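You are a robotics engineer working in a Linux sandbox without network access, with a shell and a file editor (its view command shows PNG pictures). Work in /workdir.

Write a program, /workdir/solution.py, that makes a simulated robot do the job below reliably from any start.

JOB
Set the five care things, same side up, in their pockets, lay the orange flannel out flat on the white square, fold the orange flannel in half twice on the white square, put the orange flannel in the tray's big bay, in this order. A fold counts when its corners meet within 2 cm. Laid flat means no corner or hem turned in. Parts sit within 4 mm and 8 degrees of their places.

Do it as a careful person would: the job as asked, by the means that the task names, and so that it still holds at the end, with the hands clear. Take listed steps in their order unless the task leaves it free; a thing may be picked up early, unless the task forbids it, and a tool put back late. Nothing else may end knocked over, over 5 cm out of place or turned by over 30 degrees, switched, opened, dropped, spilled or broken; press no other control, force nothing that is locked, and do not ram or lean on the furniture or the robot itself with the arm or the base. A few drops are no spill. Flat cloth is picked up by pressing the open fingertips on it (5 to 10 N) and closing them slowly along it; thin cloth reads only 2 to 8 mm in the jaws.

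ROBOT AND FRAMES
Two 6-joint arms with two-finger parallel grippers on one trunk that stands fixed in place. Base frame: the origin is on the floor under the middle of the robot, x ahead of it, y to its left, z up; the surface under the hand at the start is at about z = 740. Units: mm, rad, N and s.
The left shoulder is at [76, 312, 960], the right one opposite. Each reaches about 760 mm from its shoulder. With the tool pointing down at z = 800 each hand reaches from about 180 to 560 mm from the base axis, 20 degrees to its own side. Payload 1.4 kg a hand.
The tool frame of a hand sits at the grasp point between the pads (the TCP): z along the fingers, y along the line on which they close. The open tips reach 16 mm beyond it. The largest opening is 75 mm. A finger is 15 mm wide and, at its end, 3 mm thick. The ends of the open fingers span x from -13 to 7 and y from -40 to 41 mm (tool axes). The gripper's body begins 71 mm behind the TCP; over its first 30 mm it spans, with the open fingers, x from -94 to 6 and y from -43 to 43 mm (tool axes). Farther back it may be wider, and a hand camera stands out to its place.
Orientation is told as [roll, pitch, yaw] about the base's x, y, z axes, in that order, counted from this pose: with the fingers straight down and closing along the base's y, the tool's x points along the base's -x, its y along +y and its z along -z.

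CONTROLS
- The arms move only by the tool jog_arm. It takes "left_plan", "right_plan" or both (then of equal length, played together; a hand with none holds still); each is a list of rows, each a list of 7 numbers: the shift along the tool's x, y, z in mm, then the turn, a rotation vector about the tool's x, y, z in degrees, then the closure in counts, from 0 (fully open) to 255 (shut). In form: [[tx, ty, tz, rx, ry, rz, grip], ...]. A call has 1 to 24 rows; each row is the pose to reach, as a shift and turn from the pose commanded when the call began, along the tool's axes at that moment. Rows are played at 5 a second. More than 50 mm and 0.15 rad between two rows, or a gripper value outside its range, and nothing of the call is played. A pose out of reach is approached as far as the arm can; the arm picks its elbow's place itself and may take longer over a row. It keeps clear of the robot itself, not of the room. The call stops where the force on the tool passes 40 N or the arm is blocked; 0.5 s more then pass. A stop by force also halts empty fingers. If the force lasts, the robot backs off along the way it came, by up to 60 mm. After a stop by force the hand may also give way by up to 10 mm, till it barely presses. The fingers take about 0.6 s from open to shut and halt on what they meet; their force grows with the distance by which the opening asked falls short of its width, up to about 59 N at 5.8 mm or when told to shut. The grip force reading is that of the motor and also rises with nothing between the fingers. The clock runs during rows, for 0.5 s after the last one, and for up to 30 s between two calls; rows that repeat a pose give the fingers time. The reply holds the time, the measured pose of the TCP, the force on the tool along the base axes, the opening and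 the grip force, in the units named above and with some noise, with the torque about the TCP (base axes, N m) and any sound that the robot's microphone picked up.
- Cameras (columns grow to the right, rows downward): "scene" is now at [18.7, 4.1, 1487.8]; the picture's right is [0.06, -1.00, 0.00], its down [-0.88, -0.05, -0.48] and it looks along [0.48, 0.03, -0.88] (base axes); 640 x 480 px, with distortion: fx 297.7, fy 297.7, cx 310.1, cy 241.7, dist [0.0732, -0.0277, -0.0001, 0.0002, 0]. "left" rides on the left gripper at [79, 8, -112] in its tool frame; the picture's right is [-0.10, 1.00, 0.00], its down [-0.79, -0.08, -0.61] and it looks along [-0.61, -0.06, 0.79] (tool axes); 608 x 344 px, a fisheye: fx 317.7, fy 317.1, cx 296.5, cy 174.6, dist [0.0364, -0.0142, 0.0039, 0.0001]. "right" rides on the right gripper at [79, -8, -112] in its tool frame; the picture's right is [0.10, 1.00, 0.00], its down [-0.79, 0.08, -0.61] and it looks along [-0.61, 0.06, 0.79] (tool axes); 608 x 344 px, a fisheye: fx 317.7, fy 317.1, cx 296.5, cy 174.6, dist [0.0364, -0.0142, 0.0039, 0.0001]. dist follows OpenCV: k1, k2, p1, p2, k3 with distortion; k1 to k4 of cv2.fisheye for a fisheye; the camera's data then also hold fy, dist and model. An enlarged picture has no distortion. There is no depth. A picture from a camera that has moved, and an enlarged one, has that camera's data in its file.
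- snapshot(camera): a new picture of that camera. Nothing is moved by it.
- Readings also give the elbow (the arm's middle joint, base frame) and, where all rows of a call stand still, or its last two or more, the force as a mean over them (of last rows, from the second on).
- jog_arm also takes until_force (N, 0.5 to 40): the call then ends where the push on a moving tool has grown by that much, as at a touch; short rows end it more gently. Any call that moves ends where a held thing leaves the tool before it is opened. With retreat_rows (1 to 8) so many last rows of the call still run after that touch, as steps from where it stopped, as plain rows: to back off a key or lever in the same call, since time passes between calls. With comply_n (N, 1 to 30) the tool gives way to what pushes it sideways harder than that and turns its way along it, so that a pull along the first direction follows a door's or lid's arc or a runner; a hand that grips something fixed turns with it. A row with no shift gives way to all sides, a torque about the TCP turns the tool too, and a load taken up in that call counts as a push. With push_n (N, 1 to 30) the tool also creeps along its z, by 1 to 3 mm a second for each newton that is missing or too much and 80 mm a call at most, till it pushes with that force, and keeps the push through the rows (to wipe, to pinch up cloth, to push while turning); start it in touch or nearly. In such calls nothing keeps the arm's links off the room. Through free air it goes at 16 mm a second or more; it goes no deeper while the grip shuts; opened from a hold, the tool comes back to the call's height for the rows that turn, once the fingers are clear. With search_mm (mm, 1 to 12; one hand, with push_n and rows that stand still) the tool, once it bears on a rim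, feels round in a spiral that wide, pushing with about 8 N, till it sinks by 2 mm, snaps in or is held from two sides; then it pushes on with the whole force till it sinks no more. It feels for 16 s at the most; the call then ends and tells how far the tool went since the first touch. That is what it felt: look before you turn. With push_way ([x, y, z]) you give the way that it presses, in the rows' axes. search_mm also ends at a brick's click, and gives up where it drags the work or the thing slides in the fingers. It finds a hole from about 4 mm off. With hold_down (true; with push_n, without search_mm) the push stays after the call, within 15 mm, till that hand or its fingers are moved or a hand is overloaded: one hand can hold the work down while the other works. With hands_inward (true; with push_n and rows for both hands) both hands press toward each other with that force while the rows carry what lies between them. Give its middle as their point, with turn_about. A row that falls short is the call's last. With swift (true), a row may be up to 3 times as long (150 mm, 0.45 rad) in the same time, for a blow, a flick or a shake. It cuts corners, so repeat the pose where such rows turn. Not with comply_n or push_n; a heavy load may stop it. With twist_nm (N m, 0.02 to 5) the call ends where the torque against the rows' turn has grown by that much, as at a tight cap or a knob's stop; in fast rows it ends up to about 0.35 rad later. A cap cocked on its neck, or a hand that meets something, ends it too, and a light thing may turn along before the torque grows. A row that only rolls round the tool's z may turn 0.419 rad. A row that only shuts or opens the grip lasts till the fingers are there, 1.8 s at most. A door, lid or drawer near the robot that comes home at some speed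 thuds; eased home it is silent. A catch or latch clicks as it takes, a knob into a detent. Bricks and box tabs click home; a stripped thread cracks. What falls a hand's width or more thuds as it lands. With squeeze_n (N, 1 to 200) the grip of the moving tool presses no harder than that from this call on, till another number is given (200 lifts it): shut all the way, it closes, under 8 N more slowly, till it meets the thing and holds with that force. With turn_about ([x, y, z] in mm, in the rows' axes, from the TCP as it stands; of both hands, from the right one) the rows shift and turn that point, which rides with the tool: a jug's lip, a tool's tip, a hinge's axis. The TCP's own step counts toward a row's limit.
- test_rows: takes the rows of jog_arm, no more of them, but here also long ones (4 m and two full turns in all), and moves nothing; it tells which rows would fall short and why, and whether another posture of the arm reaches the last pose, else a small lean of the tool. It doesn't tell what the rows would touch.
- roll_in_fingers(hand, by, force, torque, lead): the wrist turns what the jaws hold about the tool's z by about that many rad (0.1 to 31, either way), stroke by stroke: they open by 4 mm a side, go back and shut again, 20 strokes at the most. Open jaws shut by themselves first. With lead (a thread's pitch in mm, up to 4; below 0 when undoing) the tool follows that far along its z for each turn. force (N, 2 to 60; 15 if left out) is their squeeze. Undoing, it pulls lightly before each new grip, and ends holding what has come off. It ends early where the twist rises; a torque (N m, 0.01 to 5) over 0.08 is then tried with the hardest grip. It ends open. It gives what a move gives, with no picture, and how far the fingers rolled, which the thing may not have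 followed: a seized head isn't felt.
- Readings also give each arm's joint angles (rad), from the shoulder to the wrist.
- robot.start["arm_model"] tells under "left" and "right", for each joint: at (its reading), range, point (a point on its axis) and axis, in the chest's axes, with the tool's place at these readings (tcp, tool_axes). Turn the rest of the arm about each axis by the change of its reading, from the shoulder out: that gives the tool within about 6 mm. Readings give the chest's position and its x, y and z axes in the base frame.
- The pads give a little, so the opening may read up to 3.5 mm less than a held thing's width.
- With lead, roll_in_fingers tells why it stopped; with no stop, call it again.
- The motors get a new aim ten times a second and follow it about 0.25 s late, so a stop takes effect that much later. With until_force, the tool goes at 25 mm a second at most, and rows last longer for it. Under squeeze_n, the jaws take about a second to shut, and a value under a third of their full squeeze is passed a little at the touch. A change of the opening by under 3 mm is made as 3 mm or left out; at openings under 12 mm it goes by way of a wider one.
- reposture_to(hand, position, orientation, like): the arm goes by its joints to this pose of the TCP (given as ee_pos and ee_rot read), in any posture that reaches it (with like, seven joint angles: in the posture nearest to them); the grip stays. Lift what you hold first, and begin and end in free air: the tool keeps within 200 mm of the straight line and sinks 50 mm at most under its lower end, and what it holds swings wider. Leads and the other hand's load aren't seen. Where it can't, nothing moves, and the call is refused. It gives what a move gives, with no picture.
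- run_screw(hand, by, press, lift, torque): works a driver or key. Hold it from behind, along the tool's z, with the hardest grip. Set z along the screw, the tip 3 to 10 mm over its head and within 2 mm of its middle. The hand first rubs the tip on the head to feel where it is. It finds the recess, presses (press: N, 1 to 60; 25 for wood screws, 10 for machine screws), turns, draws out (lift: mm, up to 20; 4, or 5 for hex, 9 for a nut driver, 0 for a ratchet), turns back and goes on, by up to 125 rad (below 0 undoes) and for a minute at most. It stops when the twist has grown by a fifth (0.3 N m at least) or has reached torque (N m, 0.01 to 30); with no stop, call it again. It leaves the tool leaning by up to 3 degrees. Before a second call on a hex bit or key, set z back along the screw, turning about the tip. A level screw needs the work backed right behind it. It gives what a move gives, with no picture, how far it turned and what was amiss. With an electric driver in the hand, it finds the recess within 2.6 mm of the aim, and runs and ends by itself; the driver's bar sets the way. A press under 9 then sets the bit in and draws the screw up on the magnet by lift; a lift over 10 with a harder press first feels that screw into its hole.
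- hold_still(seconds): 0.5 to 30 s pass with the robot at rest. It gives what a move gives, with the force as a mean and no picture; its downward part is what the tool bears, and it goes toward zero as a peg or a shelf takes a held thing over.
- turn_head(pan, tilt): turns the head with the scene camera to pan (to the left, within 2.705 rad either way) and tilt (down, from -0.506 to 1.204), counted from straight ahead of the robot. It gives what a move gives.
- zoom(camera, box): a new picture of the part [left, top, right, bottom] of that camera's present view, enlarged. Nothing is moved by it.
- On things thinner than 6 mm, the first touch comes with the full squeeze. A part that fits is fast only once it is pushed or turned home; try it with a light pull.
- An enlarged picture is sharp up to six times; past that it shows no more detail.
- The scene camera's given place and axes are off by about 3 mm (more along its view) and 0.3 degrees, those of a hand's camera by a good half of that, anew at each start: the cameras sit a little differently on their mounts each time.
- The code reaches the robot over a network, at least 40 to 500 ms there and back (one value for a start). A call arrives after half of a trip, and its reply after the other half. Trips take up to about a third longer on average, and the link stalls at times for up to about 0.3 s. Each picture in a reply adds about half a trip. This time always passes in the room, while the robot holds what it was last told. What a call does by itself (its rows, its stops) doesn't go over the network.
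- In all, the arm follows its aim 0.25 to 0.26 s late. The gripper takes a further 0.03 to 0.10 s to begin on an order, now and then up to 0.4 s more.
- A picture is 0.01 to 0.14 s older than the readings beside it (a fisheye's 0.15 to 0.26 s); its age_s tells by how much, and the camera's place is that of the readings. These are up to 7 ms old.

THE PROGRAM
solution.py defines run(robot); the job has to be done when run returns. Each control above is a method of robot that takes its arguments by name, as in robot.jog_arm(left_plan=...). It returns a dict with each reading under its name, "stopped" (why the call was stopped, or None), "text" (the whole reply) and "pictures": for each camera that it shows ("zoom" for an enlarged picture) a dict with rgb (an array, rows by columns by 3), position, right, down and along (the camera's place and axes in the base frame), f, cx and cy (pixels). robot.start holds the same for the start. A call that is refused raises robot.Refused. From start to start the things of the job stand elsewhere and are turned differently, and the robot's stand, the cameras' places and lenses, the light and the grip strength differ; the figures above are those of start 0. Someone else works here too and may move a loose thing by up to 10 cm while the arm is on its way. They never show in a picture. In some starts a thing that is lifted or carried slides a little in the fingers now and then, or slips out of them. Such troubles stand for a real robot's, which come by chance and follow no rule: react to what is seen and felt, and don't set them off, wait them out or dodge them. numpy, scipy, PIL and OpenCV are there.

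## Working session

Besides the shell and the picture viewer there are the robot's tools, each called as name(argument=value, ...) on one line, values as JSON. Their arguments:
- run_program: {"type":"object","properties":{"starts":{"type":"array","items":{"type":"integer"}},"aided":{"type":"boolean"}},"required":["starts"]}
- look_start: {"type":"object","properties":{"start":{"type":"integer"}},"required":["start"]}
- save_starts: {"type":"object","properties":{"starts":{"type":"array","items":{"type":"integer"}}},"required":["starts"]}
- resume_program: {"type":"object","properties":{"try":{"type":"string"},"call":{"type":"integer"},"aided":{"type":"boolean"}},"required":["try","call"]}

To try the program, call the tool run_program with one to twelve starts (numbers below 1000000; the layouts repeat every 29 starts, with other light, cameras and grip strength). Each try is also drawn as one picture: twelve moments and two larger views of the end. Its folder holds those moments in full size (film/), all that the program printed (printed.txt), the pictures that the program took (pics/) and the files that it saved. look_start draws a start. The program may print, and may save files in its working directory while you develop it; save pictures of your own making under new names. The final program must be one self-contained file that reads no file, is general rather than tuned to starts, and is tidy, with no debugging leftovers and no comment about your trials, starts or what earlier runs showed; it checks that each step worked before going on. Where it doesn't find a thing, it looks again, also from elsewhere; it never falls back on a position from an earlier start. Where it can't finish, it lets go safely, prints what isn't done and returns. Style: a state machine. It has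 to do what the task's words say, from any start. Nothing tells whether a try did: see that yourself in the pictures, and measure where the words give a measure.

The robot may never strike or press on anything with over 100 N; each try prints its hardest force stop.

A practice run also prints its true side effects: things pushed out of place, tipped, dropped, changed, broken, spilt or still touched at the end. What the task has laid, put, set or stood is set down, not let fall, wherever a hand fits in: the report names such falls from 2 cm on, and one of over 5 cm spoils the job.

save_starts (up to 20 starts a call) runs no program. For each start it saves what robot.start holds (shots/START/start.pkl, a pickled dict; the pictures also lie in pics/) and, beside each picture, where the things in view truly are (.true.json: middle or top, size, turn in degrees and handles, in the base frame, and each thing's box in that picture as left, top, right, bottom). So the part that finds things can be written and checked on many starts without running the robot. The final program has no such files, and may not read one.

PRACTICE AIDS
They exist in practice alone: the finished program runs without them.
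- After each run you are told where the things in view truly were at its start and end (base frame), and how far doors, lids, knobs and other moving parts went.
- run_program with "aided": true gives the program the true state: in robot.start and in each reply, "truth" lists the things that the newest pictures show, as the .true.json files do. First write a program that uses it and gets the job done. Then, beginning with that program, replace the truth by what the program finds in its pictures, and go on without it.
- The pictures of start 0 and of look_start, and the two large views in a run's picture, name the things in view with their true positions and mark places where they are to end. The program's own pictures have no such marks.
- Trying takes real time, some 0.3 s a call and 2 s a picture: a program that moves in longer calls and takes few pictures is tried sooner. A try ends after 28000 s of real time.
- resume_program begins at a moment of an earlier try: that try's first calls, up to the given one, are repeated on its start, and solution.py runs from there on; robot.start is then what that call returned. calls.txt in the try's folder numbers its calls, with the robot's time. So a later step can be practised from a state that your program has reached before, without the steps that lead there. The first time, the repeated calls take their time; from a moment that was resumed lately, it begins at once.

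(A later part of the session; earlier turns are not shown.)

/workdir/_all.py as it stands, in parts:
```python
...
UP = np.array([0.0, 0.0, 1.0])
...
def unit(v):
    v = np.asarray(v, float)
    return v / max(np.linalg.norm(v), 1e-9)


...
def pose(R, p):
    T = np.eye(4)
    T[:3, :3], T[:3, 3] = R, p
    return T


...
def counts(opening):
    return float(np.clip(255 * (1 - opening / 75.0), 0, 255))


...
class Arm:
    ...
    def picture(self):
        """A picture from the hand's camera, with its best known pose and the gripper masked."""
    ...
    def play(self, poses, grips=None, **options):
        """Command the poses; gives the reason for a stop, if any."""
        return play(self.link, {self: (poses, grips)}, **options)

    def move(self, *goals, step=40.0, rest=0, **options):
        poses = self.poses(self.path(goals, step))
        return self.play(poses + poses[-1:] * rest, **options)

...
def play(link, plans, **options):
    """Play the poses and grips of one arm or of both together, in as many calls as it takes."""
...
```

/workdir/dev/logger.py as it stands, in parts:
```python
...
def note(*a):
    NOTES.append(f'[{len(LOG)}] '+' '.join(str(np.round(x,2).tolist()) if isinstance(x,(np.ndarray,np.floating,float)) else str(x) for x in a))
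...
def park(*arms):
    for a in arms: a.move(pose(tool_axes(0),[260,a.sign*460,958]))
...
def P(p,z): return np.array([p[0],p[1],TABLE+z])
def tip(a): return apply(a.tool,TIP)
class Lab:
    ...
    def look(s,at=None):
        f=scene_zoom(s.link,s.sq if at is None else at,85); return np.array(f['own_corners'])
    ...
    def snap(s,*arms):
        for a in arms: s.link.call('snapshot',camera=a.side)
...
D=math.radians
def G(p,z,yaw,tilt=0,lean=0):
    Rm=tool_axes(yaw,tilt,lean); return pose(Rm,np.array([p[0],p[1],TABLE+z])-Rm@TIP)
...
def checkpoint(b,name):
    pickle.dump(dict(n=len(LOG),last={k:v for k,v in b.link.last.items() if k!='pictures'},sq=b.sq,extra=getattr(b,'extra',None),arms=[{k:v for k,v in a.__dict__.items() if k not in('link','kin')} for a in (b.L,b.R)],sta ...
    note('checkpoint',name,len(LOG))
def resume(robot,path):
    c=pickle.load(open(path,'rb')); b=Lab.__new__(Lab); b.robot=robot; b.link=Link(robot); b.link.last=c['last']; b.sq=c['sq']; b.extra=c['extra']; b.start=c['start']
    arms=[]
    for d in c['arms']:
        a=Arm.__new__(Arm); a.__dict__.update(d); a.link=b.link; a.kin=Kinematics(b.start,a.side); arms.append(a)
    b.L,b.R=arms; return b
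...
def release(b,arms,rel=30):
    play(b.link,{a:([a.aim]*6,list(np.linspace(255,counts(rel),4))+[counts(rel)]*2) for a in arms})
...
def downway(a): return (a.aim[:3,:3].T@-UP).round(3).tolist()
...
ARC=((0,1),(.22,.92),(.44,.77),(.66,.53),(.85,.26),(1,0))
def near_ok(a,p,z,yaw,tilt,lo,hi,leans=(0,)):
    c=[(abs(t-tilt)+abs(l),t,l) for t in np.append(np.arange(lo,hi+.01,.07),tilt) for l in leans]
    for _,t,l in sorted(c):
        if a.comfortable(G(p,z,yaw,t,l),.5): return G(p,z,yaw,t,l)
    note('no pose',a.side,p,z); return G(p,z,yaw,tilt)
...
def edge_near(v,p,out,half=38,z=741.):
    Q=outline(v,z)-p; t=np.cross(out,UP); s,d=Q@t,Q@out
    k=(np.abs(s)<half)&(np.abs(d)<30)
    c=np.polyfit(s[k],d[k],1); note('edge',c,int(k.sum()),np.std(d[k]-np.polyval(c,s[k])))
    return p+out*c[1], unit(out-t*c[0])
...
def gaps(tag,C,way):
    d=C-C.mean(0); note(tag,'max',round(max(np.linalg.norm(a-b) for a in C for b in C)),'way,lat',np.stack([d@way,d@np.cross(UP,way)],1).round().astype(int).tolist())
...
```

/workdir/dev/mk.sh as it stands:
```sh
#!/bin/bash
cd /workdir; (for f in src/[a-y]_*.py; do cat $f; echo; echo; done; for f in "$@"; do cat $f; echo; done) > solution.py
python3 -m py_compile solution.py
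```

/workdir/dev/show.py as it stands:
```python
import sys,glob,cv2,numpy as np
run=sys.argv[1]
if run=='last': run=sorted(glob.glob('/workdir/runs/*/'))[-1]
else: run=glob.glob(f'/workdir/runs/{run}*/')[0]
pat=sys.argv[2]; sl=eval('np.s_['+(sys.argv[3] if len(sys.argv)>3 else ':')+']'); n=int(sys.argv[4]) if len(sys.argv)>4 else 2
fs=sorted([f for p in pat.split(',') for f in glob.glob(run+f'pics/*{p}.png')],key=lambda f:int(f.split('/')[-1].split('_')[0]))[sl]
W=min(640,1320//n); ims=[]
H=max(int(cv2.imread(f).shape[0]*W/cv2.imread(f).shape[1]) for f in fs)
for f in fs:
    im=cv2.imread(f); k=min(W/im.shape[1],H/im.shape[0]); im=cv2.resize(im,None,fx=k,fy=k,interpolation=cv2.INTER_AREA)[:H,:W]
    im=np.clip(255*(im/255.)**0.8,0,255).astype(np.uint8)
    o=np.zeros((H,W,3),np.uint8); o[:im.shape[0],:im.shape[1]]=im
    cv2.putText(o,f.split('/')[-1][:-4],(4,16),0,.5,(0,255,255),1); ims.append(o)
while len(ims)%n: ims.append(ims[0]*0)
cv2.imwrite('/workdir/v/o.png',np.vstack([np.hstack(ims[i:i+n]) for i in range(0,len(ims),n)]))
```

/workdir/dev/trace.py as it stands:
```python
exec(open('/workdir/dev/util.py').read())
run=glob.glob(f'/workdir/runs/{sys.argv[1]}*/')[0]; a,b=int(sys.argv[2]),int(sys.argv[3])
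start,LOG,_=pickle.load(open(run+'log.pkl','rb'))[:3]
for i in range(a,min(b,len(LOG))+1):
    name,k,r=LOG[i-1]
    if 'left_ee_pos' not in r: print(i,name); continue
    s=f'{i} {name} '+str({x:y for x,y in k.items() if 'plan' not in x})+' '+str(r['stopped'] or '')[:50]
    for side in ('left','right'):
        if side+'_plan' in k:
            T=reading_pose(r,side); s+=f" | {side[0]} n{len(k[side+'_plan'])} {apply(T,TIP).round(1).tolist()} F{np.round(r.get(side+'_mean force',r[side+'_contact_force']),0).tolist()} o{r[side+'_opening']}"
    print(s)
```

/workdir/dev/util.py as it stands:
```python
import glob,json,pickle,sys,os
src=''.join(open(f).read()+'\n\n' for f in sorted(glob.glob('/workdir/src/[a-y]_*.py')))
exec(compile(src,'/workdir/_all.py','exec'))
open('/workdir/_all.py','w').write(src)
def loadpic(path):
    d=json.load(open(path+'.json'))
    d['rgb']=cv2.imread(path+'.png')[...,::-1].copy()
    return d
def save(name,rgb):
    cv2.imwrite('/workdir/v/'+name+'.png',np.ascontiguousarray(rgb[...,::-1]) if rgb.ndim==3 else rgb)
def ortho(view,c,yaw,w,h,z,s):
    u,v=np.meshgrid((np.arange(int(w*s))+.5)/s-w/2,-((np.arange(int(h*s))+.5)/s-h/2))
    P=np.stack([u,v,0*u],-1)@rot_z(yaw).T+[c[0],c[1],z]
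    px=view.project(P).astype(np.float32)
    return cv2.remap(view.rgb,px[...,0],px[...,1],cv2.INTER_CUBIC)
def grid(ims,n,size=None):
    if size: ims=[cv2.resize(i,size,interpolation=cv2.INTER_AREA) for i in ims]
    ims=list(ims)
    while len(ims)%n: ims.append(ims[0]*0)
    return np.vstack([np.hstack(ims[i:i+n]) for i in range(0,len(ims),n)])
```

```bash
cd /workdir; for s in 0 29 58 87; do echo == $s; grep -E 'gaps|pinched|Trouble:|Error|STOP|no pose|hem|held' runs/025_start$s/notes.txt | tail -n +3| cut -c1-170; done; python3 dev/multi.py 025 zoom,left "[-4,-3,-2,-1]"
```

```text
== 0
[57] gaps1 u,w [[4.56, -2.29], [8.0, -30.36]]
[59] hem-top 14.88 hem-low -1.72 width 126.6
[71] pinched [-1.91, 1.65, 2.51] [-0.08, 2.08, 7.17] 1.9
[71] pinched [6.66, 6.0, 5.22] [-0.18, -1.47, 4.31] 0.0
[75] held 1.9 0.0
[82] gaps2 max 37 way,lat [[-15, 12], [7, 12], [-7, -22], [15, -2]]
== 29
[58] gaps1 u,w [[13.62, 10.93], [8.4, -10.37]]
[60] hem-top 5.97 hem-low 6.46 width 128.39
[71] pinched [4.62, 0.55, 0.25] [-2.07, -0.22, 11.54] 4.4
[71] pinched [-0.72, 1.23, 4.44] [-0.93, -2.0, 4.48] 0.0
[75] held 4.4 0.0
[82] gaps2 max 42 way,lat [[-6, 4], [24, -17], [-13, 3], [-5, 9]]
== 58
[57] gaps1 u,w [[-3.42, -1.13], [-1.85, -2.36]]
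[59] hem-top 9.96 hem-low 7.98 width 134.23
[69] pinched [-1.48, -2.86, 1.71] [-0.96, 1.38, 5.76] 2.0
[69] pinched [4.8, 6.54, 6.77] [-0.29, -1.3, 3.7] 1.6
[71] STOP stopped in row 5 (right hand): the held thing left the tool; the commanded pose 
[73] held 2.0 0.0
[80] gaps2 max 205 way,lat [[106, 38], [-1, -33], [-10, 1], [-95, -5]]
== 87
[57] gaps1 u,w [[2.19, -0.44], [3.5, -5.27]]
[59] hem-top 9.71 hem-low 7.11 width 133.83
[69] pinched [1.93, 1.41, 0.93] [-0.78, 0.08, 8.07] 4.3
[69] pinched [-0.66, 1.02, 6.54] [-0.15, -0.72, 1.42] 0.0
[73] held 4.2 0.0
[80] gaps2 max 103 way,lat [[-26, 3], [74, -12], [-27, 5], [-22, 4]]
```

View /workdir/v/o.png

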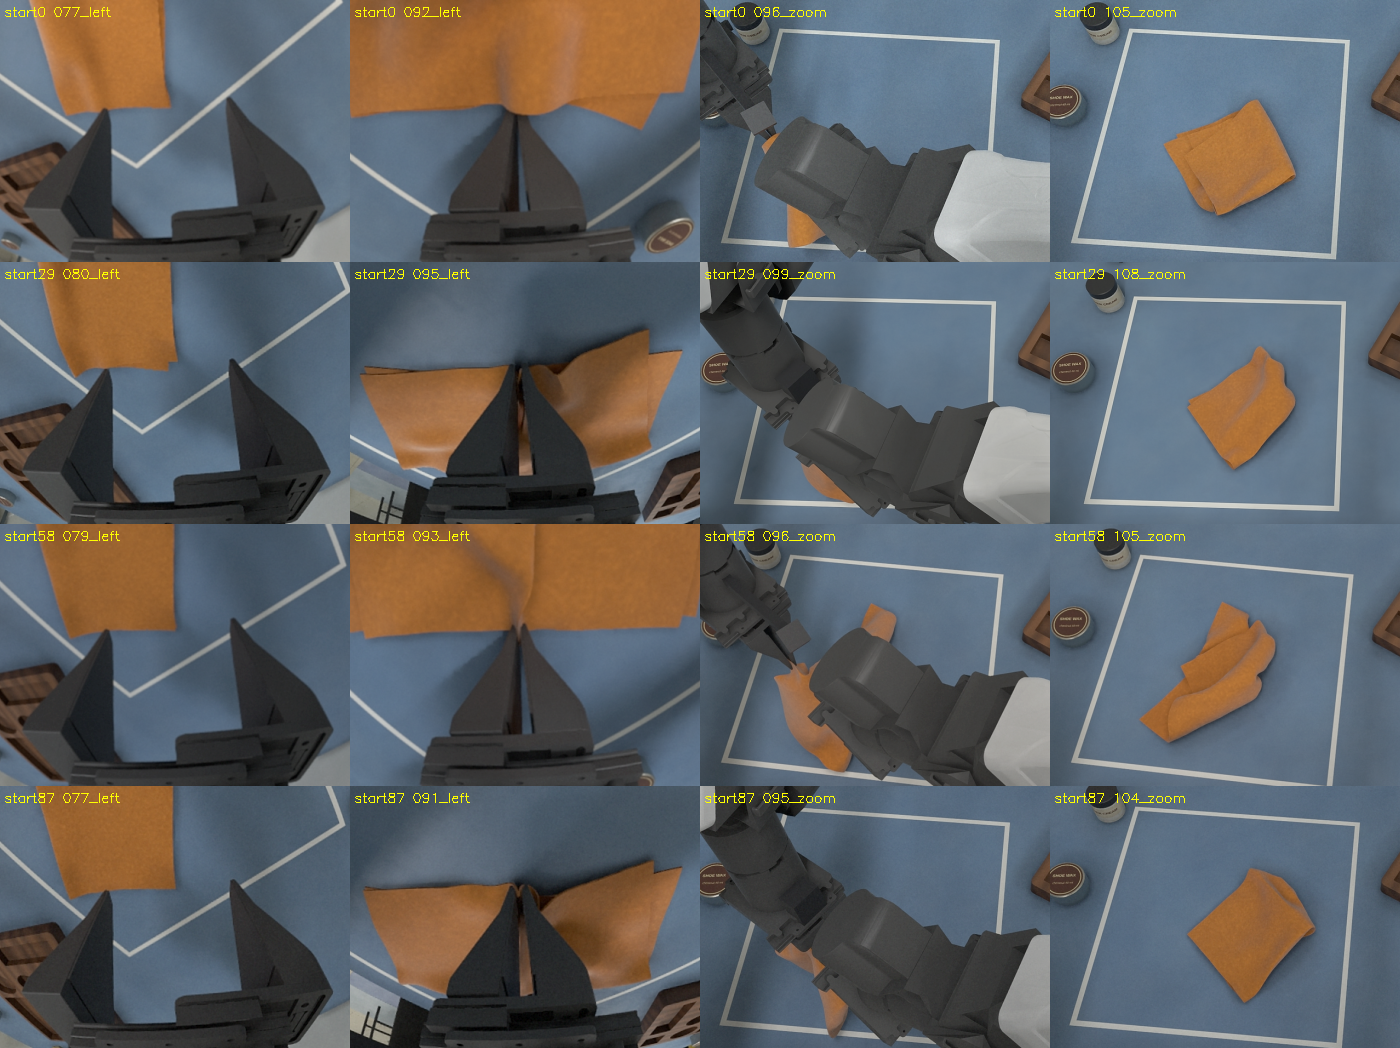

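```bash
cd /workdir && for s in 0 29 58 87; do echo == $s; grep -E 'cloth|pressed|pinched' runs/025_start$s/notes.txt | sed -n '2,6p;12p' | cut -c1-150; done; python3 dev/multi.py 025 zoom "[2,3,4]"; python3 -c "
import cv2; i=cv2.imread('/workdir/v/o.png'); cv2.imwrite('/workdir/v/o.png',i[:660])"
```

```text
== 0
[46] pressed 6 [0.21, -1.36, 3.56] [0.07, -0.52, 7.17]
[46] pressed 6 [0.92, 1.73, 3.29] [-1.0, 1.02, 6.82]
[47] pinched [0.16, 2.3, 3.85] [-0.12, -0.49, 7.69] 2.4
[47] pinched [0.69, 1.57, 2.83] [-1.48, 0.5, 7.53] 2.6
[50] cloth [[551.0, 162.0, 765.0], [558.0, 176.0, 773.0], [349.0, 327.0, 787.0], [345.0, 316.0, 756.0]] 0.17 895.0 {}
[75] cloth [[361.0, 265.0, 768.0], [361.0, 261.0, 788.0], [324.0, 282.0, 785.0], [339.0, 254.0, 801.0]] 0.14 902.0 {}
== 29
[45] pressed 5 [0.42, -1.11, 3.97] [0.22, 0.0, 6.81]
[45] pressed 5 [1.39, 1.53, 1.69] [-1.5, 1.15, 8.4]
[48] pinched [3.99, 3.13, 4.26] [1.96, 1.43, 7.11] 1.8
[48] pinched [-3.13, -2.12, 3.79] [1.17, 0.15, -0.19] 2.5
[51] cloth [[542.0, 172.0, 768.0], [542.0, 188.0, 778.0], [327.0, 327.0, 811.0], [329.0, 314.0, 783.0]] 0.17 906.0 {}
[75] cloth [[318.0, 247.0, 777.0], [333.0, 240.0, 815.0], [297.0, 258.0, 782.0], [307.0, 253.0, 782.0]] 0.15 914.0 {}
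== 58
[45] pressed 5 [-0.68, -1.06, 5.16] [-0.48, -0.84, 5.84]
[45] pressed 5 [0.8, 2.07, 1.93] [-1.13, 0.8, 8.27]
[47] pinched [0.9, 1.83, 5.79] [1.34, 1.25, 7.75] 2.2
[47] pinched [-0.03, -1.39, 2.85] [2.26, 0.57, 0.17] 2.4
[50] cloth [[539.0, 164.0, 770.0], [548.0, 174.0, 780.0], [343.0, 329.0, 795.0], [341.0, 325.0, 778.0]] 0.16 905.0 {}
[73] cloth [[488.0, 203.0, 741.0], [301.0, 262.0, 792.0], [310.0, 274.0, 795.0], [300.0, 278.0, 741.0]] 0.28 906.0 {}
== 87
[45] pressed 5 [-0.72, -1.16, 5.95] [-0.1, -0.52, 5.94]
[45] pressed 5 [1.88, 1.78, 1.86] [-0.03, 1.04, 7.9]
[47] pinched [3.32, 3.37, 6.16] [0.32, 0.65, 7.02] 2.2
[47] pinched [-0.3, -0.57, 2.86] [1.59, 0.57, 0.06] 2.4
[50] cloth [[542.0, 166.0, 771.0], [551.0, 178.0, 781.0], [339.0, 325.0, 793.0], [336.0, 318.0, 779.0]] 0.15 905.0 {}
[73] cloth [[314.0, 255.0, 779.0], [308.0, 254.0, 823.0], [303.0, 257.0, 788.0], [303.0, 250.0, 782.0]] 0.15 908.0 {}
```

View /workdir/v/o.png

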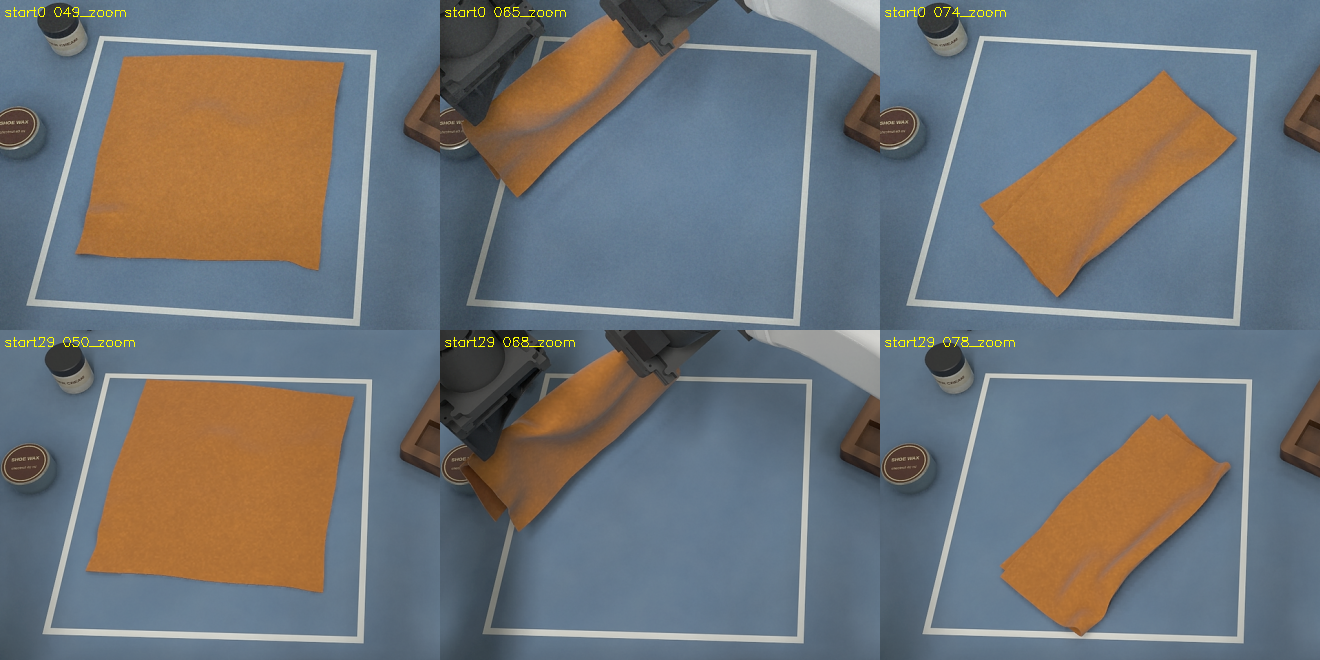

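```bash
cd /workdir && python3 - <<'E'
import pickle
s,LOG,_=pickle.load(open('runs/025_start87/log.pkl','rb'))
for i,(n,k,r) in enumerate(LOG):
    if r.get('stopped'): print(i+1,r['stopped'])
E
python3 dev/trace.py 025_start87 45 48; grep checkpoint runs/025_start87/notes.txt
cat >> dev/logger.py <<'E'
def pinch1(a,p,yaw,t,op=55,F=7,rows=16):
    a.grip=counts(op); a.move(G(p,50,yaw,t)); a.move(G(p,12,yaw,t),step=10,rest=3)
    T=pose(a.aim[:3,:3],a.aim[:3,3]+(P(p,0)-tip(a))*[.8,.8,0]); o=dict(push_n=F,push_way=downway(a))
    r=a.play([T]*(rows+8),[counts(op)]*6+list(np.linspace(counts(op),255,rows))+[255]*2,**o)
    if r: note('stop',a.opening); a.play([a.aim]*6,list(np.linspace(counts(a.opening),255,4))+[255]*2,**o)
    note('pinched',tip(a)-P(p,0),a.force,a.opening)
def fold2s(b,C,op=55,into=4,length=135,endz=8,run=190,shift=50,tl=8,F=7,way=-1,watch=False):
    L,R,link=b.L,b.R,b.link
    r,l=(C[0]+C[1])/2,(C[2]+C[3])/2; u=unit((l-r)*[1,1,0]); w=np.cross(u,UP); a=math.atan2(w[1],w[0])-math.pi; m=P((r+l)/2,1)
    L.grip=counts(75); L.move(near_ok(L,m-u*60,110,math.atan2(-u[1],-u[0]),0,0,.5),rest=4); v=L.picture()
    hem,out=edge_near(v,m,w)
    if watch: R.move(G(m-w*200-u*90,40,math.atan2(w[1],w[0])+.45,.8))
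    pinch1(L,hem-w*into,a,D(tl),op,F); b.snap(L)
    p=P(tip(L),0); u=-u*way
    at=lambda d,z:near_ok(L,p+d,z,a,D(tl),0,.5,leans=(0,.2,-.2,.4,-.4))
    for z in (60,120,185):
        L.move(at(0,z),step=14,rest=2)
        if watch: b.snap(R); b.look()
    if watch: park(R)
    end=b.sq-w*(shift-60)-u*58-p; end[2]=0
    L.move(at(end+u*(run+10),185),step=14,rest=4); b.look()
    L.move(*[at(end+u*run*(1-s),endz+z*(length-endz)) for s,z in ARC],step=10,rest=2)
    release(b,[L],35)
    L.move(at(end-u*15,60),step=10)
    park(L); C=b.look(); gaps('gaps2',C,-u); b.extra=(-u,w); return C
E
cat > dev/e11.py <<'E'
@guarded
def run(robot):
    b=resume(robot,'/workdir/runs/025_start87/ck_f1.pkl'); L,R,link=b.L,b.R,b.link
    fold2s(b,b.look(),watch=True,length=150); checkpoint(b,'f2')
E
dev/mk.sh dev/logger.py dev/e11.py
```

```text
46 stopped in row 13 (left hand): the held thing left the tool; the commanded pose is now the measured one
68 stopped in row 11 (left hand): the held thing left the tool; the commanded pose is now the measured one
45 jog_arm {}  | l n3 [415.2, 298.0, 740.2] F[-0.0, 1.0, 8.0] o54.9 | r n3 [417.3, 76.0, 745.3] F[-0.0, -1.0, 6.0] o54.7
46 jog_arm {} stopped in row 13 (left hand): the held thing left | l n17 [415.3, 297.9, 740.6] F[-1.0, 0.0, 9.0] o8.8 | r n17 [421.4, 81.4, 746.1] F[0.0, 0.0, 7.0] o7.7
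47 jog_arm {}  | l n4 [413.1, 295.6, 741.3] F[2.0, 1.0, 0.0] o2.4 | r n4 [421.3, 80.6, 745.5] F[0.0, 1.0, 7.0] o2.2
48 jog_arm {}  | l n12 [414.5, 297.8, 886.2] F[-0.0, -0.0, -1.0] o2.4 | r n12 [419.4, 75.7, 887.7] F[-1.0, -1.0, -0.0] o2.2
[38] checkpoint flat 38
[57] checkpoint f1 57
[80] checkpoint f2 80
```

resume_program(try="025_start87", call=57, aided=true)

```text
start 87: the program ran to its end; ended at 182 s after 28 calls; force stops 0; side effects: none; picture: runs/026_start87/film.png
truly, at the start (base frame, mm): wooden care tray middle [550.0, -190.0, 751.0], turned 153.0 degrees; small wax tin middle [418.0, 399.0, 753.0], turned -83.0 degrees; crepe eraser middle [727.0, -449.0, 754.0], turned 77.0 degrees; small wax tin middle [494.0, -426.0, 753.0], turned 133.0 degrees; cream jar middle [551.0, 378.0, 764.0], turned -99.0 degrees; welt brush middle [682.0, 381.0, 758.0], turned 80.0 degrees; orange flannel middle [468.0, 167.0, 749.0], its own corners [[376.0, 80.0, 741.0], [512.0, 12.0, 743.0], [565.0, 255.0, 741.0], [421.0, 317.0, 741.0]], 57% lying open; white square top [397.0, 180.0, 740.0], turned -90.0 degrees; tray's big bay top [609.0, -220.0, 745.0], turned 153.0 degrees
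truly, at the end (base frame, mm): wooden care tray middle [550.0, -190.0, 751.0], turned 153.0 degrees; small wax tin middle [418.0, 399.0, 753.0], turned -83.0 degrees; crepe eraser middle [727.0, -449.0, 754.0], turned 77.0 degrees; small wax tin middle [494.0, -426.0, 753.0], turned 133.0 degrees; cream jar middle [551.0, 378.0, 764.0], turned -99.0 degrees; welt brush middle [682.0, 381.0, 758.0], turned 80.0 degrees; orange flannel middle [381.0, 138.0, 750.0], its own corners [[367.0, 227.0, 741.0], [424.0, 184.0, 741.0], [353.0, 223.0, 743.0], [354.0, 216.0, 742.0]], 28% lying open; white square top [397.0, 180.0, 740.0], turned -90.0 degrees; tray's big bay top [609.0, -220.0, 745.0], turned 153.0 degrees
```

```bash
cd /workdir && cut -c1-160 runs/026_start87/notes.txt|tail -9; python3 dev/show.py last zoom,left,right "-9:" 3
```

```text
[8] stop 12.7
[9] pinched [2.29, 0.8, 1.04] [-0.56, -0.05, 7.74] 4.1
[13] cloth [[491.0, 180.0, 741.0], [464.0, 209.0, 746.0], [355.0, 268.0, 742.0], [358.0, 267.0, 741.0]] 0.38 813.0 {}
[16] cloth [[437.0, 214.0, 745.0], [447.0, 221.0, 797.0], [417.0, 208.0, 748.0], [415.0, 205.0, 744.0]] 0.15 872.0 {}
[19] cloth [[436.0, 216.0, 809.0], [452.0, 217.0, 863.0], [416.0, 213.0, 814.0], [416.0, 207.0, 810.0]] 0.13 937.0 {}
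[22] cloth [[310.0, 269.0, 814.0], [325.0, 272.0, 869.0], [290.0, 266.0, 819.0], [291.0, 260.0, 815.0]] 0.13 942.0 {}
[28] cloth [[367.0, 227.0, 741.0], [424.0, 184.0, 741.0], [353.0, 223.0, 743.0], [354.0, 216.0, 742.0]] 0.28 773.0 {}
[28] gaps2 max 81 way,lat [[-14, 8], [57, 3], [-24, -3], [-19, -8]]
[28] checkpoint f2 28
```

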